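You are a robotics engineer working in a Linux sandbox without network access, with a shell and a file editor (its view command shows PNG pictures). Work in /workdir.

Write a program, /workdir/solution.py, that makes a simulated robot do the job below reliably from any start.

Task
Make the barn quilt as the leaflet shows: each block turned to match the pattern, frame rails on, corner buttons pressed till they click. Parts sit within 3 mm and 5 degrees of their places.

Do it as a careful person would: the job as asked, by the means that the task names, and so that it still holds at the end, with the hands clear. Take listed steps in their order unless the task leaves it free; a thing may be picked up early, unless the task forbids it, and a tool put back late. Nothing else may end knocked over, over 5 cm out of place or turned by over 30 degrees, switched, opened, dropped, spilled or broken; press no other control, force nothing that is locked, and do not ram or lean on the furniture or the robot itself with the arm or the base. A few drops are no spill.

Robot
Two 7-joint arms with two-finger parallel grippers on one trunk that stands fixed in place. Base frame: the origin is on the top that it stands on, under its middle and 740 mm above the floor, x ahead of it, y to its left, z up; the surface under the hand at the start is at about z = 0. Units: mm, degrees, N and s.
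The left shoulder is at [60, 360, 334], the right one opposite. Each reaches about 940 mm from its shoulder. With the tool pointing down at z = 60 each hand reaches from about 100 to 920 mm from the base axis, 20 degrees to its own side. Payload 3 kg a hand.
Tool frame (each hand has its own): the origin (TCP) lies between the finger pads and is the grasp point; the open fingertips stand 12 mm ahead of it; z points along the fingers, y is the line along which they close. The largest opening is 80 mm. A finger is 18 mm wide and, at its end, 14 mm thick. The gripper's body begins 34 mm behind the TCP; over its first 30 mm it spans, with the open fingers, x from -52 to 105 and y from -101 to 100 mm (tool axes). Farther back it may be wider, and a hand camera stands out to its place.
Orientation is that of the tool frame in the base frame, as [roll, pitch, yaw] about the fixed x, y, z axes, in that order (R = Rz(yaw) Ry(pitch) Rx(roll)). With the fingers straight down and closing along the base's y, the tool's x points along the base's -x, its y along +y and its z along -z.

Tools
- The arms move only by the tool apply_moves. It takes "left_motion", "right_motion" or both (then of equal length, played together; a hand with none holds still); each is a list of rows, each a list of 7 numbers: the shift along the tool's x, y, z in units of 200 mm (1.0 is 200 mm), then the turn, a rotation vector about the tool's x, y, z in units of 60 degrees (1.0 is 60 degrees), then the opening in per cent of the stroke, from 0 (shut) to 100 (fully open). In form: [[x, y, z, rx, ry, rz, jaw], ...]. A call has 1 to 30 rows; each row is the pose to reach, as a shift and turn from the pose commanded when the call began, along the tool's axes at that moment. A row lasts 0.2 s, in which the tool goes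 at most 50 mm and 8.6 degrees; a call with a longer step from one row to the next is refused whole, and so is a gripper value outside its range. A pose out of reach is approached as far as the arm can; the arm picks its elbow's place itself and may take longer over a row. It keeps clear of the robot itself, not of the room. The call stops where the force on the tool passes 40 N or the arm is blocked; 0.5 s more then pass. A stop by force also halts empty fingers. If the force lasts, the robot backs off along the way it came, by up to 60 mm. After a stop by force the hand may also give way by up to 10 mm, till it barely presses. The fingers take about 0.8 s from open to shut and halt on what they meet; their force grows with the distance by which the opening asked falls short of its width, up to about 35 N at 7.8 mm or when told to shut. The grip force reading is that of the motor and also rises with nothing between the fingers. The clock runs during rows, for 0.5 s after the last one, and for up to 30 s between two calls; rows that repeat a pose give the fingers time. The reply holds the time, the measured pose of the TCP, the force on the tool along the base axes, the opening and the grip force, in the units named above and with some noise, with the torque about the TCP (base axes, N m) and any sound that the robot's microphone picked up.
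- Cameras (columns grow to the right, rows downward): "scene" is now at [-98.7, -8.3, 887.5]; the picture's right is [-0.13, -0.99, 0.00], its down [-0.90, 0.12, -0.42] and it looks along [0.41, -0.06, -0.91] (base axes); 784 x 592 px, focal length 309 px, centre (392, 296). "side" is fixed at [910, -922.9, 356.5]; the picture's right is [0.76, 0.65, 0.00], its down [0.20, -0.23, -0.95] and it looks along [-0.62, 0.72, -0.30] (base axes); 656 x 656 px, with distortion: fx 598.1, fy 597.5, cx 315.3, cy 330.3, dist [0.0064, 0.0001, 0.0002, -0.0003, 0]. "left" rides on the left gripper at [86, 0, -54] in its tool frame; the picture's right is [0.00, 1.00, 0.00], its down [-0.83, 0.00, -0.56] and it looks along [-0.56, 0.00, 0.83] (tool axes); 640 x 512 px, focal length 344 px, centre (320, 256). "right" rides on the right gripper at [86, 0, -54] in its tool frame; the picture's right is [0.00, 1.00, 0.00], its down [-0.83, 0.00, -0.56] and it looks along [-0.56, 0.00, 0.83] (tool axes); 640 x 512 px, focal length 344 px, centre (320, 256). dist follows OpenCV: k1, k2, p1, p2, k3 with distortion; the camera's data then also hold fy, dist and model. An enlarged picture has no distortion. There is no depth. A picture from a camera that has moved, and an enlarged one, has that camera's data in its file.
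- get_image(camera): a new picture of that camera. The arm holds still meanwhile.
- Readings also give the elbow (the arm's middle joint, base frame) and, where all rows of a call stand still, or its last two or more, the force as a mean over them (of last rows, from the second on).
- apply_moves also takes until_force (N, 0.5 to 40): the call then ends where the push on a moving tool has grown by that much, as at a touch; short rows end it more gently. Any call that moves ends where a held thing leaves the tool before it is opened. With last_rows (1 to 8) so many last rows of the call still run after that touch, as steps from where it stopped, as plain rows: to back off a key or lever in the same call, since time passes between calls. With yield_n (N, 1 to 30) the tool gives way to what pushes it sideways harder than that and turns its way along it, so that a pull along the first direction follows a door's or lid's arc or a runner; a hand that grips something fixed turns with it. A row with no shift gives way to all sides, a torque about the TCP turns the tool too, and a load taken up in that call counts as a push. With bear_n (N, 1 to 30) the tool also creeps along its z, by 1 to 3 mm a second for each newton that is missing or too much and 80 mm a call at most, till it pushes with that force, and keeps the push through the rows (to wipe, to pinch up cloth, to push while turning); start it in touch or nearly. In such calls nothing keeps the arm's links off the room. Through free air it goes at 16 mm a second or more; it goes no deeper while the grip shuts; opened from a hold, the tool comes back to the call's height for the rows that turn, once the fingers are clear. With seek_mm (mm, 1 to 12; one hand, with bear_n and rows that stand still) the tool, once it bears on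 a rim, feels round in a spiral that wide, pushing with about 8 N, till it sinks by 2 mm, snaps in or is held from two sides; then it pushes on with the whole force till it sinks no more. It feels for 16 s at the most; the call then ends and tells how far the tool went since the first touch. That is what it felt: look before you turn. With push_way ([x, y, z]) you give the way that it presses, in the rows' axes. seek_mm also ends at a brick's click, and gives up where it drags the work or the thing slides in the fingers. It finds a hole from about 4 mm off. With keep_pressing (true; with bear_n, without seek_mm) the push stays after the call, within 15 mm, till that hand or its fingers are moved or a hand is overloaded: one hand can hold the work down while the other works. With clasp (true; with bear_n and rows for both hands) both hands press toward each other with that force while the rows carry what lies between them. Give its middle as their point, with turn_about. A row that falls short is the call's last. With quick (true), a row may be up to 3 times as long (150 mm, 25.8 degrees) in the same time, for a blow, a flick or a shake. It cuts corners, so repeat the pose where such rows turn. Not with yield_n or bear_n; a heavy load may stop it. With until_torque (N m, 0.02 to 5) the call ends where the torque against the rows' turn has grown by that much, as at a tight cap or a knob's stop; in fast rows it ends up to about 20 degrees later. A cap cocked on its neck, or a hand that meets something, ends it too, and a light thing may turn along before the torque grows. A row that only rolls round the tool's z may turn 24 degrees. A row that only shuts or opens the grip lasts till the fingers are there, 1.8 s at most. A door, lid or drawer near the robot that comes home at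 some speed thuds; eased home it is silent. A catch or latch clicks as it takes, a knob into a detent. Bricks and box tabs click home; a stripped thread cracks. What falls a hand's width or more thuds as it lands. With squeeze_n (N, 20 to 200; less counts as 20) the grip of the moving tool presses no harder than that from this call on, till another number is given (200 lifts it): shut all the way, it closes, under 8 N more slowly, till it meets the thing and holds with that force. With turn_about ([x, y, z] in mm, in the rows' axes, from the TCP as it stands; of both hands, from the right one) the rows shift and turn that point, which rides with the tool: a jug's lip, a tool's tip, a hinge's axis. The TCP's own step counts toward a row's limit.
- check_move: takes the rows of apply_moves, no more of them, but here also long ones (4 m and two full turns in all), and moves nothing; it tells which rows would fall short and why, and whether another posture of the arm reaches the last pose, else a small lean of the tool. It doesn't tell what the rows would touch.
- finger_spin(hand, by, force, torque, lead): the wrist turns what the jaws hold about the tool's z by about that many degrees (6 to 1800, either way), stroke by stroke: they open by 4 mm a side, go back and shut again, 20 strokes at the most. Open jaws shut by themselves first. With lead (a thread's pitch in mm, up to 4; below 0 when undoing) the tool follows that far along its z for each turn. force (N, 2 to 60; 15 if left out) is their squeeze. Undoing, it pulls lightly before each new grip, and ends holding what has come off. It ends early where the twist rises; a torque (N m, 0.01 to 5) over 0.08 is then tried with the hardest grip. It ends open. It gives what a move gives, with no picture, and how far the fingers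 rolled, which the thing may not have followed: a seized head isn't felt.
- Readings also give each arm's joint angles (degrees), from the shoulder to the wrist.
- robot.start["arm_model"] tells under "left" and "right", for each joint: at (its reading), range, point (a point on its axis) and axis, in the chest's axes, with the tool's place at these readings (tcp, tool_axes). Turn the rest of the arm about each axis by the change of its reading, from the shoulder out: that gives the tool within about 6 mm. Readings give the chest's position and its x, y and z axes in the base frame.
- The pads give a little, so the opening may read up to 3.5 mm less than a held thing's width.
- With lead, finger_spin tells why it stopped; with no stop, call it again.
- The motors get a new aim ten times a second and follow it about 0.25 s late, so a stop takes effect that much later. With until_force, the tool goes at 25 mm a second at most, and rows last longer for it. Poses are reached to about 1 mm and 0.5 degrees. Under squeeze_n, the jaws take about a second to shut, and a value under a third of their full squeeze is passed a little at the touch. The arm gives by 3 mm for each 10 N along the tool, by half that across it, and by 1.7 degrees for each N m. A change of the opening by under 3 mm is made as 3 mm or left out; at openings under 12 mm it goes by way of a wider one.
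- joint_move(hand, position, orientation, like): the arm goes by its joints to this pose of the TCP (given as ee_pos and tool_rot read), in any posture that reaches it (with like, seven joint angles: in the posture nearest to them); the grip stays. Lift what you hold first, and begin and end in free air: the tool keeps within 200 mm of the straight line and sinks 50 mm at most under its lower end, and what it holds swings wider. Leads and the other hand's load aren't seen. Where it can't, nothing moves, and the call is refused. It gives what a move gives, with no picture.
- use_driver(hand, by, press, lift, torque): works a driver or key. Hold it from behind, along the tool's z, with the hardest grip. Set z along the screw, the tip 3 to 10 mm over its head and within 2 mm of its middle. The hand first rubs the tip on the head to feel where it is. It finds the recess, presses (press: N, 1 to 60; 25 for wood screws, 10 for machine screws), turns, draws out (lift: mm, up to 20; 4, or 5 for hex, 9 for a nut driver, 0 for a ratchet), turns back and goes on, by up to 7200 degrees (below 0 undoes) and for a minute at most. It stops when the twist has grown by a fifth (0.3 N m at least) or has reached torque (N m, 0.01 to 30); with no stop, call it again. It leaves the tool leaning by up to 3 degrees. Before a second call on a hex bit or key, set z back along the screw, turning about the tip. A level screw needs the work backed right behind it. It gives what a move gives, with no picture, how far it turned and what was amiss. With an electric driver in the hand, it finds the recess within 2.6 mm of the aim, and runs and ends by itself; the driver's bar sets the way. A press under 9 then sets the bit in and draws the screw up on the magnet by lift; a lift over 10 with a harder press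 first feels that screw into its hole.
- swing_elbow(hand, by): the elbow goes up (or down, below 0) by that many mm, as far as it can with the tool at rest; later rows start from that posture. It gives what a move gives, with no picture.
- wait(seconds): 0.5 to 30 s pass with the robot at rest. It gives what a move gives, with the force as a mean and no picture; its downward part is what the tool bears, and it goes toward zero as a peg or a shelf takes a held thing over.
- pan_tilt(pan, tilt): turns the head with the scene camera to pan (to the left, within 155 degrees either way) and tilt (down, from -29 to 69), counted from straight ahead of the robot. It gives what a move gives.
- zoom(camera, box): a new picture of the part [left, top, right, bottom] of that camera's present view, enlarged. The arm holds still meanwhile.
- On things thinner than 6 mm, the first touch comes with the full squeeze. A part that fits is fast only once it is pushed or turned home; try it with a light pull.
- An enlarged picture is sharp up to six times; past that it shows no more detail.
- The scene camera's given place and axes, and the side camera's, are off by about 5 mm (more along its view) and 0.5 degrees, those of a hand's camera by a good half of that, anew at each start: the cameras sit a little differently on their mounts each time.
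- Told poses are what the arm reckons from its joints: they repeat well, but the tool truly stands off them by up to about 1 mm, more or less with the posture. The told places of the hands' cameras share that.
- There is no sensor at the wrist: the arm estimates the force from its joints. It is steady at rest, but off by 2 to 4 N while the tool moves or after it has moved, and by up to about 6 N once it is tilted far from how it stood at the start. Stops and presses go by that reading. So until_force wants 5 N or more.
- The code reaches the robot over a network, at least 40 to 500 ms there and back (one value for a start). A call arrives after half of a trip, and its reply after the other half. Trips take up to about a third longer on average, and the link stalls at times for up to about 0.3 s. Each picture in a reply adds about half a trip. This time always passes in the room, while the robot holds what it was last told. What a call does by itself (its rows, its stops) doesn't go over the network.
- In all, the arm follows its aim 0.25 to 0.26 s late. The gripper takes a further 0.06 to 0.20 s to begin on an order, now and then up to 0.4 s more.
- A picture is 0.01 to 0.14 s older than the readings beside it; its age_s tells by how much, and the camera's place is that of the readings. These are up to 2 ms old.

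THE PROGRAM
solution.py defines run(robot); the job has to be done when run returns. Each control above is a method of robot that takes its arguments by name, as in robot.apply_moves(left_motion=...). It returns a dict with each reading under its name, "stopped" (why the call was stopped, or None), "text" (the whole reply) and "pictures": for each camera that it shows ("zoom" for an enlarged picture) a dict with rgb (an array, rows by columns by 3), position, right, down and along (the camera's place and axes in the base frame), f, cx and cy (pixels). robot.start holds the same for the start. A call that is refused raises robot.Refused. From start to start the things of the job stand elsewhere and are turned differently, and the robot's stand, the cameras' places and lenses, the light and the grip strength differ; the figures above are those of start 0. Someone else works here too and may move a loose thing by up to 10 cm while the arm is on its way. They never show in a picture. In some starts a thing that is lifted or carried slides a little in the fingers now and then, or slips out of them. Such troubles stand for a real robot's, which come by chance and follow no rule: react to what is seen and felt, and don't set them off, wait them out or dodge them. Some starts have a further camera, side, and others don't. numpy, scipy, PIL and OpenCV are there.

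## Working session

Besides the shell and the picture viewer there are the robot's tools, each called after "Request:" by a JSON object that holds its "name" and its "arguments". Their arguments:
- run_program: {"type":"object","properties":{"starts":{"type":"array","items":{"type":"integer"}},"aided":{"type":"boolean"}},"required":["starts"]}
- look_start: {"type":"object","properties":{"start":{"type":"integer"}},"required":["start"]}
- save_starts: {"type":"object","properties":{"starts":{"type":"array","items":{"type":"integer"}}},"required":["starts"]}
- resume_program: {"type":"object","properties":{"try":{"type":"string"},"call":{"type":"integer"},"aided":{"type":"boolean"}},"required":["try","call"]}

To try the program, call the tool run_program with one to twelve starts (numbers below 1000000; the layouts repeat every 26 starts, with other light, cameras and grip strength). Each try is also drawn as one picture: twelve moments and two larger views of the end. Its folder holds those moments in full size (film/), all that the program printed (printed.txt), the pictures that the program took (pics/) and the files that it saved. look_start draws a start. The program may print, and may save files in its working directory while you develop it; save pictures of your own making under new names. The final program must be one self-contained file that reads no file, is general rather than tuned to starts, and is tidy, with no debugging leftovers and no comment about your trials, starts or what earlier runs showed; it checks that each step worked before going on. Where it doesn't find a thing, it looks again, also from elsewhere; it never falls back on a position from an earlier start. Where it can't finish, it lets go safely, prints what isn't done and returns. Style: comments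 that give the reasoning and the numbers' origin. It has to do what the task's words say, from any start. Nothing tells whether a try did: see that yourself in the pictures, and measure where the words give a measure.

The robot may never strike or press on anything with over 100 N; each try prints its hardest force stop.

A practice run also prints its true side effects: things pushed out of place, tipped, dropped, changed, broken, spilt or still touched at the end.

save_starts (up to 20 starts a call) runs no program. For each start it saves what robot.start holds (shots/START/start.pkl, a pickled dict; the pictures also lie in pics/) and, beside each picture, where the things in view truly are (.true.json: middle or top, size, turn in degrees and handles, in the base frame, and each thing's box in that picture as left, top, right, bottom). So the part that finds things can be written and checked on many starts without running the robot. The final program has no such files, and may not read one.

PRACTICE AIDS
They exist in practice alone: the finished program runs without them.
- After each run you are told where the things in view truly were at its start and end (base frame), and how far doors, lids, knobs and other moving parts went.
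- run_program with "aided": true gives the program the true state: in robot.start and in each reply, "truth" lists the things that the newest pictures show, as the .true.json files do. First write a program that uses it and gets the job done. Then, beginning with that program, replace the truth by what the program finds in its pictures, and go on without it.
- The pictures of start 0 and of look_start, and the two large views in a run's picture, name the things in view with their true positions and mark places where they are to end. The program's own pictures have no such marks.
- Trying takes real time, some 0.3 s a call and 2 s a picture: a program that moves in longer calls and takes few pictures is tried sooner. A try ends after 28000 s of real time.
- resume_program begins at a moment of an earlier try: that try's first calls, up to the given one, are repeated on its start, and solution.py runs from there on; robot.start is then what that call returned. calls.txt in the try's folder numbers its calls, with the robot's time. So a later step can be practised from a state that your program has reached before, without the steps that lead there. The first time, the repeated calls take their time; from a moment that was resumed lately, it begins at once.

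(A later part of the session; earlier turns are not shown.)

```bash
cd /workdir && cat src/f_plan.py
```

```text
# ------------------------------------------------------------------------------------ motion

HOVER = 30.0          # this far above a grasp the fingertips clear even an upright button
FREE_AIR = 55.0       # moves by the joints keep the whole hand above this height
MOVING, WRIST = BALL_LINK >= 2, BALL_LINK >= 6
SHOULDER, LIMB = (BALL_LINK >= 1) & (BALL_LINK <= 3), (BALL_LINK >= 3) & (BALL_LINK <= 7)
BASE_CENTRES = np.vstack([BALL_CENTRE[BALL_LINK == 0] + [*at, 0] for at in SHOULDERS.values()])
BASE_RADII = np.tile(BALL_RADIUS[BALL_LINK == 0], 2)
# The robot's own check lets the hand camera come 14 mm nearer to a base than its ball would.
KEPT_OFF = (BALL_RADIUS - 14 * (np.arange(len(BALL_RADIUS)) == CAMERA_BALL))[WRIST]
AJAR = 30.0           # the opening of an empty hand on its way
EMPTY_HAND = hand_points(AJAR)
EMPTY_FINGERS = np.r_[lattice((-12, 12), (-32, -11, 11, 32), (FINGERTIP + 4, -8)), lattice((-12, 12), (-45, 45), [-30])]      # ajar or shut
JOINT_EFFORT = np.array([1, 1, 1, 1, 0.6, 0.6, 0.3])


def effort(q, other):
    """How far apart postures are, in degrees; the joints of the wrist move less of the arm."""
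    return np.linalg.norm((q - other) * JOINT_EFFORT, axis=-1)


class Ground:
    """The heights of what lies on the table, on a 1 mm grid; each thing is grown by 2 mm."""
    CORNER, SIZE = np.array([-800, -1200]), np.array([2100, 2400])

    def __init__(self, solids):
        self.heights, self.top = np.zeros(self.SIZE, np.uint8), 0
        for points in sorted(solids, key=lambda points: points[:, 2].max()):
            hull = cv2.convexHull(self.cells(points)[:, ::-1].copy())
            self.top = int(round(points[:, 2].max()))
            cv2.fillConvexPoly(self.heights, hull, self.top)
            cv2.polylines(self.heights, [hull], True, self.top, 3)

    def cells(self, points):
        return np.clip(np.rint(points[..., :2] - self.CORNER), 0, self.SIZE - 1).astype(np.int32)

    def over(self, points):
        i, j = np.moveaxis(self.cells(points), -1, 0)
        return points[..., 2] - self.heights[i, j]

    def headroom(self, T, points):
        """How far the lowest of the points stays above the ground, at each of the poses T."""
        return self.over(apply(T, points)).min(-1)


class Motion:
    """Where one arm can go while the other stands in a given posture.  A load is a set of points
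    in the tool frame: the fingers and what they hold."""

    def __init__(self, hand, room, other_posture, refused):
        self.hand, self.room, self.refused = hand, room, refused
        frames = link_frames(OTHER[hand], other_posture)
        self.other = np.r_[ball_centres(OTHER[hand], frames), [frames[8, :3, 3]]], np.r_[BALL_RADIUS, 50]

    def gaps(self, q, load):
        """What is left of each margin in postures q; the margins cover the model's errors."""
        frames = link_frames(self.hand, q)
        balls, tool = ball_centres(self.hand, frames), frames[..., 8, :, :]
        moving, wrist, load = balls[..., MOVING, :], balls[..., WRIST, :], apply(tool, load)
        gaps = [np.minimum(self.room.clearance(moving), ball_gaps(moving, *self.other) - 18) - BALL_RADIUS[MOVING],
                ball_gaps(wrist, balls[..., SHOULDER, :], BALL_RADIUS[SHOULDER]) - BALL_RADIUS[WRIST] - 12,
                balls[..., LIMB, 2] - BALL_RADIUS[LIMB] - 45,
                np.minimum(self.room.clearance(load), ball_gaps(load, BASE_CENTRES, BASE_RADII) - 3)]
        for at in SHOULDERS.values():
            gaps.append(outside(np.linalg.norm(wrist[..., :2] - at, axis=-1) - BASE_RADIUS, wrist[..., 2] - BASE_TOP) - KEPT_OFF)
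        # The robot won't take a posture with the elbow both folded shut and swung far to the side.
        swing = np.abs(np.sin(np.radians(q[..., 1:3])).prod(-1, keepdims=True))
        gaps.append(np.maximum(300 * (0.47 - swing), 5 * (q[..., 3:4] + 161)))
        gaps += [pose_distance(tool, T)[..., None] - 20 for T in self.refused]
        return np.concatenate(gaps, -1)

    def awkwardness(self, q, load):
        """Grows to 3 at a margin or a joint's stop, and with a twisted forearm: there the robot's
        control parts from this model.  It is infinite past a margin."""
        clearance, slack = self.gaps(q, load).min(-1), np.minimum(q - LOWEST, HIGHEST - q).min(-1)
        cost = np.maximum(15 - clearance, 0) / 5 + np.maximum(6 - slack, 0) / 2 + np.maximum(np.abs(q[..., 4]) - 75, 0) / 15
        return np.where(clearance > 0, cost, np.inf)

    def settle(self, guesses, goals, load):
        """The postures that guesses lead to at goal poses, and their awkwardness."""
        q, arrived = reach(self.hand, guesses, goals, 25)
        return q, np.where(arrived, self.awkwardness(q, load), np.inf)

    def solve(self, goals, load):
        """The same without guesses; the elbow is swung aside only where that helps much."""
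        postures, costs = np.zeros((len(goals), 7)), np.full(len(goals), np.inf)
        for swing in (0, 45, -45):
            todo = np.flatnonzero(costs > 3)
            if len(todo):
                q, cost = self.settle(first_guess(self.hand, goals[todo], swing), goals[todo], load)
                better = cost + abs(swing) / 30 < costs[todo]
                postures[todo[better]], costs[todo[better]] = q[better], cost[better] + abs(swing) / 30
        return postures, costs

    def descend(self, guesses, ends, load):
        """Settle at the height of a carry over each end pose, then down at it."""
        above, high_cost = self.settle(guesses, shift(z=30) @ ends, load)
        q, cost = self.settle(above, ends, load)
        return q, np.maximum(cost, high_cost)

    def follow(self, q, paths, load):
        """The first of these paths of poses that the arm can follow from posture q, and its
        posture at the end; or None.  Where it starts inside a margin, it may go no deeper; a
        joint that starts at its stop may use what was to spare there."""
        least = np.minimum(self.gaps(q, load) - 2, 0)
        lowest, highest = LOWEST - 2.5 * (q < LOWEST + 1), HIGHEST + 2.5 * (q > HIGHEST - 1)
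        length = max(map(len, paths))
        poses = np.array([path + path[-1:] * (length - len(path)) for path in paths])
        alive, postures = np.arange(len(paths)), np.tile(q, (len(paths), 1))
        for k in range(length):
            moved, arrived = reach(self.hand, postures, poses[alive, k], 6, lowest, highest)
            good = arrived & (np.abs(moved - postures).max(1) < 25) & (self.gaps(moved, load) > least).all(1)
            alive, postures = alive[good], moved[good]
            if not len(alive):
                return None
        return paths[alive[0]], postures[0]

    def polar(self, T):
        x, y = np.moveaxis(T[..., :2, 3] - SHOULDERS[self.hand], -1, 0)
        return np.hypot(x, y), np.degrees(np.arctan2(y, x))

    def way_out(self, q, T, load, lift=HOVER):
        """From a pose near the table straight up by lift, then into free air, slanting off where
        the way up is barred."""
        outward, hover = turn(2, self.polar(T)[1])[:3, :3], shift(z=lift) @ T
        ends = [(0, 0, 70), (50, 0, 50), (100, 0, 35), (-70, 0, 35), (0, 70, 35), (0, -70, 35)]
        return self.follow(q, [along(T, [hover, shift(*outward @ end) @ hover]) for end in ends], load)

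    def swung(self, q, A, B):
        """Postures q at poses A, turned by the first and last joints to face poses B.  The last
        joint's range is under a full turn, which decides the way round."""
        q, sweep = q.copy(), self.polar(B)[1] - self.polar(A)[1]
        q[..., 0] += sweep
        q[..., 6] = wrap(q[..., 6] + sweep - heading(B) + heading(A))
        return q

    def arc(self, A, toward, spin):
        """From pose A round the arm's axis to above another pose; the wrist turns by spin."""
        (r0, a0), (r1, a1) = self.polar(A), self.polar(toward)
        count = int(max(np.hypot(r1 - r0, np.radians(a1 - a0) * max(r0, r1)) / 38, abs(a1 - a0 + spin) / 7.5)) + 1
        share = np.arange(1, count + 1) / count
        poses = turn(2, share * (a1 - a0 + spin)) @ pose((0, 0, A[2, 3]), A[:3, :3])
        azimuth = turn(2, a0 + share * (a1 - a0))
        poses[:, :2, 3] = SHOULDERS[self.hand] + (r0 + share * (r1 - r0))[:, None] * azimuth[:, :2, 0]
        return list(poses)

    def carry(self, q, start, A, B, end, load):
        """Up from start to A, level to B and down to end.  If the direct arc is barred, the wrist
        is turned at some point in the open, or the arm sweeps round at another radius with the
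        wrist turned before or after.  Gives what follow gives."""
        spin = q[6] - self.swung(q, A, B)[6]
        middle = (A[:3, 3] + B[:3, 3]) / 2
        vias = [shift(*middle + offset) for offset in lattice(*[(0, 130, -130, 260, -260)] * 2, [0])]
        vias = sorted((V for V in vias if 260 < self.polar(V)[0] < 680), key=lambda V: gap(A, V) + gap(V, B))
        detours = [[(via, 0), (via, spin), (B, 0)] for via in vias[:10]]
        for radius, first in itertools.product((430, 360, 300, 250), (0, spin)):
            out, back = (flat(*SHOULDERS[self.hand], self.polar(T)[1]) @ shift(radius) for T in (A, B))
            detours.append([(out, first), (back, 0), (B, spin - first)])
        for routes in ([[(B, spin)]], detours):
            ways = [between(start, A) for _ in routes]
            for way, legs in zip(ways, routes):
                for toward, leg_spin in legs:
                    way += self.arc(way[-1], toward, leg_spin)
                way += along(way[-1], [B, end])
            found = self.follow(q, ways, load)
            if found:
                return found
        return None

    def in_free_air(self, q):
        """The gaps of postures for a move by the joints with an empty hand.  With the wrist near
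        or behind the first axis, the robot may choose another posture than the one asked for."""
        frames = link_frames(self.hand, q)
        lowest = apply(frames[..., 8, :, :], EMPTY_HAND)[..., 2].min(-1)
        more = [lowest - FREE_AIR, self.polar(frames[..., 5, :, :])[0] - 150, 5 * (q[..., 1] + 50)]
        return np.concatenate([self.gaps(q, EMPTY_FINGERS), np.stack(more, -1)], -1)

    def passable(self, A, B, least):
        """Which of the straight moves of the joints from postures A to B keep the least gaps."""
        clear = np.ones(len(A), bool)
        for stride in (20, 3):      # degrees; the coarse pass sorts out most at little cost
            if clear.any():
                start, step = A[clear, None], (B - A)[clear, None]
                shares = np.linspace(0, 1, 3 + int((np.abs(step) * JOINT_EFFORT).max() / stride))
                clear[clear] = (self.in_free_air(start + shares[:, None] * step) > least).all((1, 2))
        return clear

    def stops_between(self, start, goal):
        """Free postures that mix the joints of two others; most have the arm pulled in or up."""
        stops = start + RANDOM.uniform(-0.1, 1.1, (600, 7)) * (goal - start)
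        stops[:, :2] += RANDOM.normal((0, -10), (25, 12), (600, 2))
        stops[150:, [1, 3]] = RANDOM.uniform((-45, -165), (25, -45), (450, 2))
        stops[150:, [2, 4]] *= RANDOM.uniform(0, 1, (450, 1))
        stops[150:, 5] = np.maximum(stops[150:, 1] - stops[150:, 3], 50)
        stops = np.clip(stops, LOWEST, HIGHEST)
        return RANDOM.permutation(stops[self.in_free_air(stops).min(1) > 12])[:200]

    def route(self, start, goal):
        """Postures that lead from start to goal by straight moves of the joints, or None.
        Trees of such moves grow from both ends over a set of stops until they share one."""
        least = np.minimum(self.in_free_air(np.array([start, goal])).min(0) - 2, 0)
        if self.passable(start[None], goal[None], least)[0]:
            return [goal]
        nodes = np.r_[[start, goal], self.stops_between(start, goal)]
        untried = [effort(nodes[:, None], nodes) for _ in range(2)]
        trees = [{0: [0]}, {1: [1]}]      # each stop of a tree with the way to it
        for _ in range(8):
            for tree, efforts in zip(trees, untried):
                inner, outer = np.array(list(tree)), np.setdiff1d(range(len(nodes)), list(tree))
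                nearest = inner[efforts[np.ix_(outer, inner)].argmin(1)]
                efforts[outer, nearest] = np.inf
                clear = self.passable(nodes[nearest], nodes[outer], least)
                tree.update({k: tree[j] + [k] for j, k in zip(nearest[clear], outer[clear])})
            ways = [nodes[trees[0][k] + trees[1][k][-2::-1]] for k in trees[0].keys() & trees[1].keys()]
            if ways:
                return list(min(ways, key=lambda way: (effort(way[:-1], way[1:]) + 40).sum())[1:])
        return None

    def viewpoints(self, target, distance, tilts=(10, 30)):
        """Postures that show a point a little above the middle of the picture, where the fingers
        don't cover it, with the yaw of each; the least awkward and the first tilt come first."""
        poses = np.array([tool_pose((0, 0, 0), yaw, tilt) for tilt in tilts for yaw in range(0, 360, 20)])
        poses[:, :3, 3] = target - apply(poses @ CAMERA, distance * np.array([[0, -0.1, 1]]))[:, 0]
        postures, costs = self.solve(poses, EMPTY_FINGERS)
        costs += np.arange(len(poses)) // 18 / 2
        costs[apply(poses, EMPTY_HAND)[..., 2].min(1) < FREE_AIR + 15] = np.inf
        return [(postures[k], heading(poses[k])) for k in np.argsort(costs, kind="stable") if costs[k] < np.inf]


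# ------------------------------------------------------------------------------------ grasps

def grasp_pose(x, y, tip_height, yaw, tilt):
    """The tool over a point with the lowest corner of its fingers at a given height."""
    drop = FINGERTIP * np.cos(np.radians(tilt)) + FINGER_HALF * abs(np.sin(np.radians(tilt)))
    return tool_pose((x, y, tip_height + drop), yaw, tilt)


def part_grasps(part, aside):
    """Tool poses in a part's frame, each with a cost that grows with its oddness.

    On the board a finger ends up over a neighbour, so the depth of the grip is how far the part
    must drop when let go.  With 11.5 mm it is already between its neighbours, and it can still
    slide some way in the fingers.  A lying button is gripped below its widest line.
    To set a part aside, odder grasps will do."""
    frame, half = part.stance()
    square = abs(half[0] - half[1]) < 1
    disc = square and part.kind.round
    depth = 19.0 if part.toppled() else 14.0 if disc else 11.5
    offsets = [0] if disc else [0, 0.43, -0.43] + [0.22, -0.22] * (part.kind is RAIL) + [0.72, -0.72] * aside
    tilts = {0: 0, 15: 1, -12: 2, 30: 3, **({42: 5, 52: 7, -26: 7} if aside else {})}
    for yaw, offset, tilt, shallow in itertools.product(range(0, 360, 30 if disc else 90 if square else 180), offsets, tilts, (0, 4.5)):
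        x, y, _ = turn(2, yaw)[:3, 0] * offset * half[0]
        grasp = grasp_pose(x, y, 2 * half[2] - depth + shallow, yaw, tilt)
        if not (np.abs(apply(grasp, HAND_UNDERSIDE) - [0, 0, half[2]]) < half + 4).all(1).any():
            yield frame @ grasp, tilts[tilt] + 4 * abs(offset) + 1.2 * shallow


def stud_grasps():
    """The board is slid by a stud, best by the middle one; the fingertips stay 2 mm above it."""
    for x, y, yaw, tilt in itertools.product(*[(0, PITCH, -PITCH)] * 2, range(0, 360, 90), (0, 15, 30)):
        yield grasp_pose(x, y, BOARD_TOP + 2, yaw, tilt), tilt / 15 + np.hypot(x, y) / 20


def release_lift(ground, tools, width):
    """How far above these poses the hand must stop so that it can open 2 mm above the ground."""
    return np.maximum(2 - np.minimum(*(ground.headroom(tools, hand_points(width + k)) for k in (0, 10))), 0)


class Plan:
    """How one hand takes a thing of some width and where it brings it.  grasp is the tool in the
    thing's frame, entry the posture in free air from which the hand comes down, and way the poses
    with the thing."""

    def __init__(self, hand, thing, width, grasp, opening, entry, way, goal, place=None):
        self.hand, self.thing, self.width, self.grasp, self.opening = hand, thing, width, grasp, opening
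        self.entry, self.way, self.goal, self.place = entry, way, goal, place
        self.abandoned = False      # once set, one try has been made to bring the thing elsewhere


def picks(motion, ground, T, width, grasps, plays=(20, 12, 7)):
    """Those grasps of a thing at T that have room and reach: (cost, grasp, opening, posture)."""
    poses, costs = (np.array(column) for column in zip(*grasps))
    fits = np.array([ground.headroom(T @ poses, hand_points(width + play)) > 0.5 for play in plays])
    keep = np.flatnonzero(fits.any(0))
    postures, awkward = motion.solve(T @ poses[keep], finger_points(width + plays[0])[::2])
    narrow = fits.argmax(0)
    return [(costs[k] + extra + 2 * narrow[k], poses[k], width + plays[narrow[k]], q)
            for k, q, extra in zip(keep, postures, awkward) if extra < np.inf]


def carry_way(motion, ground, q, part, width, grasp, goal):
    """The way of a part to its release over goal, and the last posture; or None.  It is carried
    just above the tallest thing on the table, so that a slip is a short fall."""
    height = max(ground.top, QUILT_TOP) + 18
    start, end = part.T @ grasp, goal @ grasp
    A, B = (shift(z=height - apply(T, part.kind.corners)[:, 2].min()) @ T @ grasp for T in (part.T, goal))
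    lift = shift(z=release_lift(ground, end, width))
    load = np.r_[finger_points(width + 10)[::2], apply(inverse(grasp), part.kind.foot)]
    return motion.carry(q, start, A, lift @ B if part.toppled() else B, lift @ end, load)


def plan_transfer(motion, ground, parts, goals, aside, posture, worst):
    """The simplest way to bring one of these like parts to one of the goals, which are
    (pose, cost, place), for an arm that now stands in a given posture; or None.  At the goal
    the arm's awkwardness may not pass worst."""
    width, grasps = 2 * parts[0].stance()[1][1], list(part_grasps(parts[0], aside))
    fingers, tool, takes = finger_points(width + 10)[::2], tool_at(motion.hand, posture), []
    for part in parts:
        for cost, grasp, opening, q in picks(motion, ground, part.T, width, grasps):
            there = gap(part.T @ grasp, tool) < 110 and angle_between(part.T @ grasp, tool) < 6      # no reason to leave
            takes.append((cost + effort(q, posture) / 100 - 1.5 * there, grasp, q, part, opening))
    if not takes:
        return None
    take_costs, take_grasps, take_postures = (np.array(column) for column in list(zip(*takes))[:3])
    goal_poses, goal_costs = (np.array(column) for column in list(zip(*goals))[:2])
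    ends = goal_poses[None] @ take_grasps[:, None]
    lifts = np.array([release_lift(ground, row, width) for row in ends])
    ends[..., 2, 3] += lifts
    costs = take_costs[:, None] + goal_costs + lifts / (1.5 if aside else 6)
    costs[lifts > (60 if parts[0].toppled() else 0.5 if aside else 14.5)] = np.inf
    order, tries = np.argsort(costs, axis=None)[:min(6000, np.isfinite(costs).sum())], 0
    for first in range(0, len(order), 400):
        i, j = np.unravel_index(order[first:first + 400], costs.shape)
        guesses = motion.swung(take_postures[i], tool_at(motion.hand, take_postures[i]), ends[i, j])
        postures, awkward = motion.descend(np.clip(guesses, LOWEST, HIGHEST), ends[i, j], fingers)
        total = np.where(awkward <= worst, costs[i, j] + awkward + effort(postures, take_postures[i]) / 100, np.inf)
        for k in np.argsort(total)[:min(12, np.isfinite(total).sum())]:
            (_, grasp, q, part, opening), (goal, _, place) = takes[i[k]], goals[j[k]]
            entry = motion.way_out(q, part.T @ grasp, finger_points(opening)[::2])
            way = entry and carry_way(motion, ground, q, part, width, grasp, goal)
            if way and motion.awkwardness(way[1], fingers) <= worst and motion.way_out(way[1], way[0][-1], fingers):
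                return Plan(motion.hand, part, width, grasp, opening, entry[1], way[0], goal, place)
            tries += 1
        if tries > 60:
            break
    return None


def serves(motion, T, places):
    """Whether the arm has an easy grasp for each of these places of a board at T."""
    for kind in reversed(STEPS):      # the outer places are the first to be out of reach
        wanted = [place.on_board for place in places if place.kind is kind]
        easy = np.array([grasp for grasp, cost in part_grasps(Part(kind, T), False) if cost < 3.1])
        if wanted:
            ends = (shift(z=10) @ T @ np.array(wanted)[:, None] @ easy).reshape(-1, 4, 4)
            _, costs = motion.descend(first_guess(motion.hand, ends, 0), ends, finger_points(2 * kind.half[1] + 10)[::2])
            if (costs.reshape(len(wanted), -1).min(1) > 2).any():
                return False
    return True


def plan_slide(motion, ground, board, goal):
    """How to slide the bare board to a goal by one of its studs; or None.  The studs stand 24 mm
    apart, which leaves a finger 5 mm on each side."""
    takes = picks(motion, ground, board.T, 2 * STUD_HALF, stud_grasps(), plays=(10,))
    for _, grasp, opening, q in sorted(takes, key=lambda take: take[0])[:15]:
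        load = finger_points(opening)[::2]
        entry = motion.way_out(q, board.T @ grasp, load)
        way = entry and motion.follow(q, [[T @ grasp for T in between(board.T, goal, 15, 4)]], load)
        if way and motion.way_out(way[1], way[0][-1], load):
            return Plan(motion.hand, board, 2 * STUD_HALF, grasp, opening, entry[1], way[0], goal)
    return None
```

```bash
cd /workdir && cat src/g_rig.py src/h_map.py src/e_room.py
```

```text
# --------------------------------------------------------------------------------- the robot

ROW_UNITS = np.repeat([200.0, np.radians(60)], 3)
# A move by the joints has to stay near the straight line, so long ones are cut into such pieces.
JOINT_STRIDE = np.array([65, 45, 65, 55, 110, 110, 330])


class Rig:
    """The robot's controls and its latest readings, in the terms of this program."""

    def __init__(self, robot):
        self.robot, self.reading = robot, robot.start
        self.cameras = {name: Camera() for name in ("scene", "left", "right")}
        self.openings = {hand: self.width(hand) for hand in SHOULDERS}
        self.refused = {hand: [] for hand in SHOULDERS}      # poses that the robot would not take

    def posture(self, hand):
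        return np.array(self.reading[hand + "_joint angles"]) * SIGNS[hand] + ZEROS[hand]

    def tool(self, hand):
        angles = self.reading[hand + "_tool_rot"]
        return pose(self.reading[hand + "_ee_pos"], Rotation.from_euler("xyz", angles, degrees=True).as_matrix())

    def width(self, hand):
        return self.reading[hand + "_width"]

    def call(self, control, **arguments):
        try:
            self.reading = control(**arguments)
        except self.robot.Refused as refusal:
            raise Setback(f"the robot refused: {refusal}") from None

    def rows(self, hand, poses):
        back, jaw = inverse(self.tool(hand)), float(np.clip(100 * self.openings[hand] / STROKE, 0, 100))
        return {hand + "_motion": [(step_of(back @ T) / ROW_UNITS).tolist() + [jaw] for T in poses]}

    def move(self, hand, waypoints, opening=None, stride=40.0):
        """Straight through the waypoints, in calls that turn the hand by less than half a turn."""
        if opening is not None:
            self.openings[hand] = opening
        while len(waypoints):
            poses = along(self.tool(hand), waypoints, stride)
            poses, waypoints = poses[:22], poses[22:]
            self.call(self.robot.apply_moves, **self.rows(hand, poses))
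            self.check_slip()
            tool = self.tool(hand)
            if self.reading["stopped"] or np.linalg.norm(tool[:3, 3] - poses[-1][:3, 3]) > 6 or angle_between(tool, poses[-1]) > 4:
                self.refused[hand] += [min(poses, key=lambda T: pose_distance(T, tool)), poses[-1]]
                raise Setback(f"the {hand} hand fell short of its aim: {self.reading['stopped'] or 'out of reach'}")

    def check_slip(self):
        if "left the tool" in (self.reading["stopped"] or ""):
            raise Setback("a part has slipped out of the fingers")

    def feel(self, hand, goal, force, stride):
        """Go to a goal unless the push grows by so much on the way; tells whether it did.  The
        arm stops 0.25 s late and gives 3 mm for 10 N, so a touch overshoots by 4 N a mm of stride."""
        poses = between(self.tool(hand), goal, stride)
        for first in range(0, len(poses), 30):
            self.call(self.robot.apply_moves, **self.rows(hand, poses[first:first + 30]), until_force=force)
            self.check_slip()
            if self.reading["stopped"]:
                return True
        return False

    def seek(self, hand):
        """Bear straight down with 8 N and feel in a spiral of 5 mm for a way to sink."""
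        tool = self.tool(hand)
        self.call(self.robot.apply_moves, **self.rows(hand, [tool] * 3), bear_n=8, seek_mm=5, push_way=(-tool[2, :3]).tolist())

    def heard_click(self):
        return bool(re.search("heard:.*(snap|click)", self.reading["text"]))

    def jaws(self, hand, opening):
        self.openings[hand] = opening
        self.call(self.robot.apply_moves, **self.rows(hand, [self.tool(hand)]))
        return self.width(hand)

    def confirm(self, hand, poses):
        """Have the robot's own control try a way in thought; it knows its limits best."""
        poses = poses[:2] + poses[2:-1][::1 + len(poses) // 27] + poses[-1:]
        short = re.search(r"fall short: rows? (\d+)", self.robot.check_move(**self.rows(hand, poses))["text"])
        if short:
            self.refused[hand].append(poses[min(int(short[1]), len(poses)) - 1])
            raise Setback(f"the {hand} arm can't go the planned way")

    def swing(self, hand, route):
        """Move by the joints through the postures of a route."""
        for goal in route:
            start = self.posture(hand)
            pieces = int((np.abs(goal - start) / JOINT_STRIDE).max()) + 1
            for k in range(pieces):
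                self.joint_move(hand, start + (goal - start) * (k + 1) / pieces)

    def joint_move(self, hand, q, halvings=2):
        T = tool_at(hand, q)
        try:
            self.call(self.robot.joint_move, hand=hand, position=T[:3, 3].tolist(), like=((q - ZEROS[hand]) * SIGNS[hand]).tolist(),
                      orientation=Rotation.from_matrix(T[:3, :3]).as_euler("xyz", degrees=True).tolist())
        except Setback:
            if not halvings:
                self.refused[hand].append(T)
                raise
            self.joint_move(hand, (self.posture(hand) + q) / 2, halvings - 1)
            self.joint_move(hand, q, halvings - 1)
        if self.reading["stopped"] or apart(hand, self.posture(hand), q) > 80:
            self.refused[hand].append(self.tool(hand) if self.reading["stopped"] else T)
            raise Setback(f"the {hand} arm did not come to its posture")

    def view(self, picture, name):
        view = View(picture, self.cameras[name])
        hide_robot(view, {hand: self.posture(hand) for hand in SHOULDERS}, name)
        if name in SHOULDERS:
            hide_fingers(view, self.width(name))
        return view

    def look(self, name):
        """A picture from rest: an arm creeps on by half a millimetre after its move has ended."""
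        self.call(self.robot.wait, seconds=0.5)
        return self.view(self.robot.get_image(camera=name)["pictures"][name], name)

    def zoom(self, whole, point, radius):
        """The part of the head camera's view that shows the table within radius of a point."""
        local = whole.local(point)
        size = np.array(whole.labels.shape[::-1])
        half = np.minimum(radius * whole.focal / local[2] * size / size[1], size / 2)
        middle = np.clip(whole.pixels(local), half, size - half)
        box = [int(value) for value in np.r_[middle - half, middle + half]]
        return self.view(self.robot.zoom(camera="scene", box=box)["pictures"]["zoom"], "scene")


# ----------------------------------------------------------------------------------- the map

SIGHT = 330.0      # a hand camera is trusted this far over the table
CLOSE_UP = 0.8     # mm to a pixel: from 275 mm or less, a part is measured well enough to grip it


def colour_share(view, kind, T, colours):
    """The share of a part's visible top that shows these colours; NaN if little of it is in view."""
    labels = view.labels_at(apply(T, kind.top))
    seen = labels != UNSEEN
    return (labels == colours)[seen].mean() if seen.mean() > 0.3 else np.nan


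class Map:
    """What is known of the table: the board, the loose parts and where it was seen to be bare."""

    def __init__(self, room):
        self.room, self.board, self.parts = room, Board(np.eye(4)), []
        self.nodes, self.inside = grid_over(room.area(20), 10.0)
        self.surface = np.full(self.inside.shape, UNSEEN)
        self.stale = False      # set when the map has proved wrong

    def board_solids(self):
        return [apply(self.board.T, solid) for solid in self.board.solids()]

    def ground(self, without=()):
        return Ground(self.board_solids() + [part.corners() for part in self.parts if part not in without])

    def strays(self):
        return [part for part in self.parts if part.astray()]

    def loose(self, kind):
        """The parts of a kind that lie flat on the table with nothing on them."""
        return [part for part in self.parts if part.kind is kind and not any(part.meets(stray) for stray in self.strays())]

    def lacks(self, kind):
        return sum(part.kind is kind for part in self.parts) < len(self.board.open_places(kind))

    def area_near(self, point, radius):
        size, area = cv2.intersectConvexConvex(footprint(self.room.area(15)), footprint(circle(radius, 0) + point))
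        return area[:, 0].astype(float) if size > 1000 else self.room.area(15)

    def hide_fixtures(self, view):
        view.hide(apply(self.room.leaflet, LEAFLET_SOLID))

    def survey(self, views):
        """Make the map anew from the head's whole view and enlarged pieces of it.  The pose of
        the board is kept if they agree with it, since a hand camera measures it better."""
        board, room = self.board, self.room
        fits = [find_board(view, board, room.area(90)) for view in views]
        best = max(filter(None, fits), key=lambda fit: fit.count * fit.share, default=None)
        if best and gap(best.T, board.T) > 4:
            board.T = levelled(best.T)
        elif not best and (not board.seated() or (views[0].labels_at(apply(board.T, BOARD_FACE)) == TABLE).sum() > 8):
            raise Setback("the board is not to be seen")
        self.parts, room.clutter = self.strays(), room.clutter[:0]
        for view in views[1:]:
            self.observe(view, 1500)
        room.find_clutter(views[0].without(self.board_solids() + [part.corners() for part in self.parts if not part.kind.round]))
        self.parts = [part for part in self.parts if room.clearance(part.T[None, :3, 3])[0] > -15]
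        self.stale = False

    def track_board(self, view):
        """Measure the board anew if the view shows it.  Gives the fit, with its height, or None.
        Its long edges fit in wrong poses too, so it counts as moved only if that fits much better."""
        board = self.board

        def face_shows(T, label):
            return (view.labels_at(apply(T, BOARD_FACE)) == label).sum()

        in_view = len(BOARD_FACE) - face_shows(board.T, UNSEEN)
        gone = face_shows(board.T, TABLE) > 3
        if gap(view.T, board.T) > SIGHT or in_view < (8 if gone else 18):
            return None
        pieces, prior = board.pieces(view), doubt([4, 4, 1], [0.2, 0.2, 2])
        fits = [Fit([view], board.T, pieces, prior, (3, 1.5))]
        if fits[0].share < 0.75 or gone:
            fits += [Fit([view], board.T @ shift(*offset), pieces, prior) for offset in circle(9, 0, sides=6)]
            fits.append(find_board(view, board, self.area_near(board.T[:3, 3], 160)))
        fit = max((fit for fit in fits if fit and fit.share > 0.5 and fit.count > 20 and face_shows(fit.T, TABLE) < 3),
                  key=lambda fit: fit.share + 0.1 * (fit is fits[0]), default=None)
        if fit is None and gone:
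            self.stale = True
            raise Setback("the board is not where it was")
        if fit is None or fit.spread[:2].max() > 1.5:
            return None
        board.T = levelled(fit.T)
        return fit

    def observe(self, view, radius):
        """Enter the loose parts that a view shows within radius of the camera, and forget those
        in whose place it shows the table.  Gives the parts that it showed."""
        near = self.inside & (np.linalg.norm(self.nodes[..., :2] - view.T[:2, 3], axis=-1) < radius)
        labels = view.labels_at(self.nodes)
        self.surface = np.where(near & (labels != UNSEEN), labels, self.surface)
        self.parts = [part for part in self.parts if not colour_share(view, part.kind, part.T, TABLE) > 0.6]
        area, shown = self.area_near(view.T[:3, 3], radius), []
        rest = view.without(self.board_solids() + [stray.corners() for stray in self.strays()])
        for kind in STEPS:
            if kind is BUTTON:      # the white patches of the blocks must not pass for buttons
                rest = rest.without([part.corners() for part in self.parts if part.kind.patch is not None])
            for T in find_parts(rest, kind, area):
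                part = Part(kind, T, np.linalg.norm(T[:3, 3] - view.T[:3, 3]) / view.focal)
                if not any(part.meets(other) for other in shown) and self.room.clearance(T[None, :3, 3])[0] > -15:
                    shown.append(self.enter(part))
        return shown

    def enter(self, part):
        """A part that is found again keeps its identity, and the sharper of two like measures."""
        met = [other for other in self.parts if part.meets(other) and not other.astray()]
        same = next((other for other in met if other.kind is part.kind and gap(other.T, part.T) < 30), None)
        self.parts = [other for other in self.parts if other is same or other not in met]
        if same is None:
            self.parts.append(part)
            return part
        if part.blur < 1.3 * same.blur or gap(part.T, same.T) > 6 * part.blur:
            same.T, same.blur = part.kind.nearest_turn(part.T, same.T), part.blur
        return same

    def free_spots(self, part, hand, shunned):
        """Goals for setting a part aside: bare table, clear of everything by a finger's room,
        where the arm that builds (hand) has easy reach and the mast doesn't bar the way to the
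        board; those near the part and the board come first."""
        bare = np.uint8(self.inside & (self.surface == TABLE))
        for points in [apply(self.board.T, SLAB), *shunned] + [other.corners() for other in self.parts]:
            cv2.fillConvexPoly(bare, np.int32(np.rint((footprint(points) - self.nodes[0, 0, :2]) / 10)), 0)
        elbow_room = 10 * cv2.distanceTransform(np.pad(bare, 1), cv2.DIST_L2, 5)[1:-1, 1:-1]
        spots = self.nodes[elbow_room > np.hypot(*part.kind.half) + 35]
        radius = np.linalg.norm(spots[:, :2] - SHOULDERS[hand], axis=1)
        spots = spots[(radius > 310) & (radius < 660) & (spots[:, 0] > 100) & (self.room.clearance(spots + [0, 0, 100]) > 125)]
        costs = np.linalg.norm(spots - part.T[:3, 3], axis=1) / 100 + np.linalg.norm(spots - self.board.T[:3, 3], axis=1) / 150
        chosen = []
        for k in np.argsort(costs):
            if len(chosen) < 12 and (np.linalg.norm(spots[chosen] - spots[k], axis=1) > 55).all():
                chosen.append(k)
        return [(flat(*spots[k, :2], yaw_of(part.T) + spin) @ rest, costs[k] + abs(spin) / 60 + cost, None)
                for k in chosen for spin in (0, 50, -50, 100, -100, 150, -150) for rest, cost in part.rests()]

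    def seat_taken(self, views, kind):
        """The pose of an open place that shows its part's colours from all sides; or None."""
        for place in self.board.open_places(kind):
            T = self.board.T @ place.on_board
            shares = np.array([colour_share(view, kind, T, kind.top_colours) for view in views])
            if (shares > 0.85).sum() > 1 and not (shares < 0.85).any() and not place.pressed_again:
                return None if any(Part(kind, T).meets(stray) for stray in self.strays()) else T
        return None

    def news(self, view, kind):
        return with_news(view, kind, self.parts + self.board.seated())

    def add_found(self, part):
        if not part.astray():
            part.T = levelled(part.T)
        self.parts.append(part)

    def odd_spots(self, views, kind):
        """Where views from the head show the colours of a kind that no known part accounts for."""
        nodes, inside = grid_over(self.room.area(10), 4.0)
        nodes = nodes + [0, 0, 15]
        odd = np.any([self.news(view, kind).labels_at(nodes) >= NEW for view in views], 0)
        _, patches, sizes, _ = cv2.connectedComponentsWithStats(opened(odd & inside & (self.room.clearance(nodes) > -15), 3))
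        return [nodes[patches == k].mean(0) for k in 1 + np.argsort(-sizes[1:, cv2.CC_STAT_AREA])]

    def blind_spot(self, near):
        """The middle of a patch of table, big enough for a part, that no picture has shown; or None."""
        blind = self.inside & (self.surface == UNSEEN) & (self.room.clearance(self.nodes + [0, 0, 15]) > 0)
        blind &= ball_gaps(self.nodes, BASE_CENTRES, BASE_RADII) > 10
        spots = self.nodes[opened(blind, 3) > 0]
        return spots[np.linalg.norm(spots - near, axis=1).argmin()] if len(spots) else None

    def give_up_on(self, spot):
        self.surface[(np.linalg.norm(self.nodes - spot, axis=-1) < 60) & (self.surface == UNSEEN)] = WOOD


# ---------------------------------------------------------------------------------- the room

# The leaflet is an A3 sheet leaning back at 62 degrees on a foot; its frame has the origin in
# the middle of the lower edge and x toward the wall.
LEAFLET_HALF, LEAFLET_BACK, LEAFLET_TOP, LEAFLET_FOOT = 210.0, 140.0, 270.0, 195.0
SLOPE = np.array([LEAFLET_BACK, 0, LEAFLET_TOP])
LEAFLET_SOLID = np.vstack([lattice([0], np.linspace(-LEAFLET_HALF, LEAFLET_HALF, 9), [0]) + share * edge
                           for share in np.linspace(0, 1, 7) for edge in (SLOPE, np.array([LEAFLET_FOOT, 0, 0]))])
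# The head's mast as the cameras show it: a round foot, a plate across it and a leaning pole.
MAST_FOOT_RADIUS, MAST_FOOT_TOP = 50.0, 42.0
PLATE_MIDDLE, PLATE_HALF = np.array([-14.0, 0, 92]), np.array([86.0, 28, 10])
POLE_FOOT, POLE_AXIS, POLE_RADIUS = np.array([11.0, 0, 0]), np.array([-0.158, 0, 0.987]), 18.0
# The robot keeps its hands out of a cylinder of this radius and height round each arm's base.
BASE_RADIUS, BASE_TOP = 112.0, 158.0
BASE_PLATE_RADIUS = 102.0      # the white plate under each arm


def outside(*distances):
    """The distance from a solid, given those from its faces, which stand square to each other."""
    return np.sqrt(sum(np.maximum(d, 0) ** 2 for d in distances)) + np.minimum(np.max(distances, 0), 0)


def ball_gaps(points, centres, radii):
    """How far each point is from the nearest of the balls."""
    squares = (points ** 2).sum(-1)[..., None] - 2 * points @ np.swapaxes(centres, -1, -2) + (centres ** 2).sum(-1)[..., None, :]
    return (np.sqrt(np.maximum(squares, 0)) - radii).min(-1)


def hide_robot(view, postures, own=None):
    """Hide the mast and the arms; of the hand that carries the camera only the fingers show."""
    view.hide(circle(MAST_FOOT_RADIUS + 5, 0, MAST_FOOT_TOP + 5))
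    view.hide(circle(40, MAST_FOOT_TOP, 105))
    view.hide(PLATE_MIDDLE + lattice(*[(-1, 1)] * 3) * (PLATE_HALF + 5))
    pole = POLE_FOOT + np.arange(100, 790, 25)[:, None] * POLE_AXIS
    view.hide((pole[:, None] + circle(POLE_RADIUS + 5, 0, sides=8)).reshape(-1, 3))
    for hand, q in postures.items():
        view.hide(circle(BASE_PLATE_RADIUS, 0, 15) + [*SHOULDERS[hand], 0])
        frames = link_frames(hand, q)
        shown = BALL_LINK < (5 if hand == own else 9)
        view.hide_balls(ball_centres(hand, frames)[shown], BALL_RADIUS[shown] + 6)
        if hand != own:
            view.hide(apply(frames[8], finger_points(STROKE + 10)))


def hide_fingers(view, opening):
    """Hide the camera's own fingers, with 1.5 mm to spare and more while its mount is in doubt."""
    spare = 1.5 if view.camera.calibrated else 6.0
    tool = view.told @ inverse(CAMERA)
    pad = lattice((-FINGER_HALF - spare, FINGER_HALF + spare), (-spare - 1.5, FINGER_THICK + spare), (FINGERTIP + spare, -10))
    root = np.r_[pad[pad[:, 2] < 0] * [1, 1, 0.3], lattice((-11 - spare, 13 + spare), (5 - spare, 40 + spare), (-30, -45))]
    for side, piece in itertools.product((1, -1), (pad, root)):
        view.hide(apply(tool, (piece + [0, opening / 2, 0]) * [1, side, 1]))


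class Room:
    """The things that stay: the table, the wall behind it, the leaflet and other clutter."""

    def __init__(self, view):
        self.eye = view.T[:3, 3]
        self.table, self.half = self.find_table(view)
        self.leaflet = self.find_leaflet(view)
        self.clutter = np.zeros((0, 3))

    def find_clutter(self, view):
        """With the kit hidden in the view: what covers the table both at its surface and 50 mm
        up is some tall thing.  It is kept as the middles of a layer of balls."""
        nodes, tall = grid_over(self.area(25), 8.0)
        for z in (0, 50):
            other = ~np.isin(view.labels_at(nodes + [0, 0, z]), (TABLE, UNSEEN))
            tall &= cv2.blur(np.float32(other), (5, 5)) > 0.55
        self.clutter = nodes[::3, ::3][opened(tall, 4)[::3, ::3] > 0] + [0, 0, 70]

    def area(self, margin=0.0):
        return apply(self.table, box_corners(*(self.half - margin), 0))[:, :2]

    @staticmethod
    def find_table(view):
        """The rectangle round the table's colour that lies along most of its visible border.
        Its x axis points across it, to the wall."""
        nodes, _ = grid_over(np.array([(-700, -1100), (1200, 1000)]), 6.0)
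        labels = view.labels_at(nodes)
        _, patches, sizes, _ = cv2.connectedComponentsWithStats(opened(labels == TABLE, 5))
        table = (patches > 0) & (sizes[patches, cv2.CC_STAT_AREA] > 300)
        if table.sum() < 5000:
            raise Setback("the table is not to be seen")
        rim = table & (cv2.erode(np.uint8(table), np.ones((3, 3))) == 0)
        true_edge = cv2.dilate(np.uint8((labels != TABLE) & (labels != UNSEEN)), np.ones((3, 3)))[rim] > 0
        yaws = np.arange(-45, 45, 0.5)
        turned = apply(turn(2, -yaws), nodes[rim])[..., :2]
        low, high = turned.min(1, keepdims=True), turned.max(1, keepdims=True)
        k = np.exp(-np.minimum(turned - low, high - turned).min(2) / 8)[:, true_edge].sum(1).argmax()
        middle, half = (low + high)[k, 0] / 2, (high - low)[k, 0] / 2
        T = turn(2, yaws[k]) @ shift(*middle)
        return (T, half) if half[0] < half[1] else (T @ turn(2, -np.copysign(90, yaws[k])), half[::-1])

    def find_leaflet(self, view):
        """The sheet's white border with table beside it and below it; it stands near the wall."""
        across = np.linspace(-1, 1, 15)[:, None] * [0, LEAFLET_HALF - 7, 0]
        sides = np.vstack([share * SLOPE + [[0, -1, 0], [0, 1, 0]] * np.array(LEAFLET_HALF) for share in np.linspace(0.05, 0.5, 8)])
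        border = np.r_[across + 0.035 * SLOPE, sides * [1, 0.97, 1]]
        beside = np.r_[across - [9, 0, 0], sides * [1, 1.04, 1]]
        table = np.r_[votes(len(border), white=1.0, table=-1.0), votes(len(beside), white=-0.5, table=1.0)]
        wall = self.half[0]
        centres = apply(self.table, lattice(np.arange(wall - 380, wall - 120, 9), np.arange(-350, 350, 12), [0]))
        yaws = yaw_of(self.table) + np.arange(-24, 25, 3.0)
        for _ in range(2):      # a coarse and a fine search; the fine one takes the middle of the best
            scores, best = best_turns(view, np.r_[border, beside], table, centres, yaws)
            top = scores >= scores.max() - 0.01
            found = flat(*centres[top, :2].mean(0), best[top].mean())
            centres = apply(found, lattice(np.arange(-12, 13, 2), np.arange(-21, 22, 3), [0]))
            yaws = yaw_of(found) + np.arange(-3, 3.1, 0.5)
        if scores.max() < 0.3:
            raise Setback("the leaflet is not to be seen")
        return found

    def clearance(self, points):
        """How far points are from these things and the mast, beyond a margin for each of them
        that covers the doubt of its place."""
        x, y, z = np.moveaxis(points, -1, 0)
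        wall = self.half[0] - (points - self.table[:3, 3]) @ self.table[:3, 0] - 30
        u, v, _ = np.moveaxis((points - self.leaflet[:3, 3]) @ self.leaflet[:3, :3], -1, 0)
        front = np.maximum((z * LEAFLET_BACK - u * LEAFLET_TOP) / np.linalg.norm(SLOPE), z - LEAFLET_TOP)
        leaflet = outside(front, np.abs(v) - LEAFLET_HALF) - 15
        foot = outside(np.hypot(x, y) - MAST_FOOT_RADIUS, z - MAST_FOOT_TOP) - 3
        plate = outside(*np.moveaxis(np.abs(points - PLATE_MIDDLE) - PLATE_HALF, -1, 0)) - 4
        pole = np.hypot(y, (points - POLE_FOOT) @ np.cross(POLE_AXIS, [0, 1, 0])) - POLE_RADIUS - 16
        gaps = [wall, leaflet, foot, plate, pole]
        if len(self.clutter):
            gaps.append(ball_gaps(points, self.clutter, 60.0))
        return np.min(gaps, 0)
```

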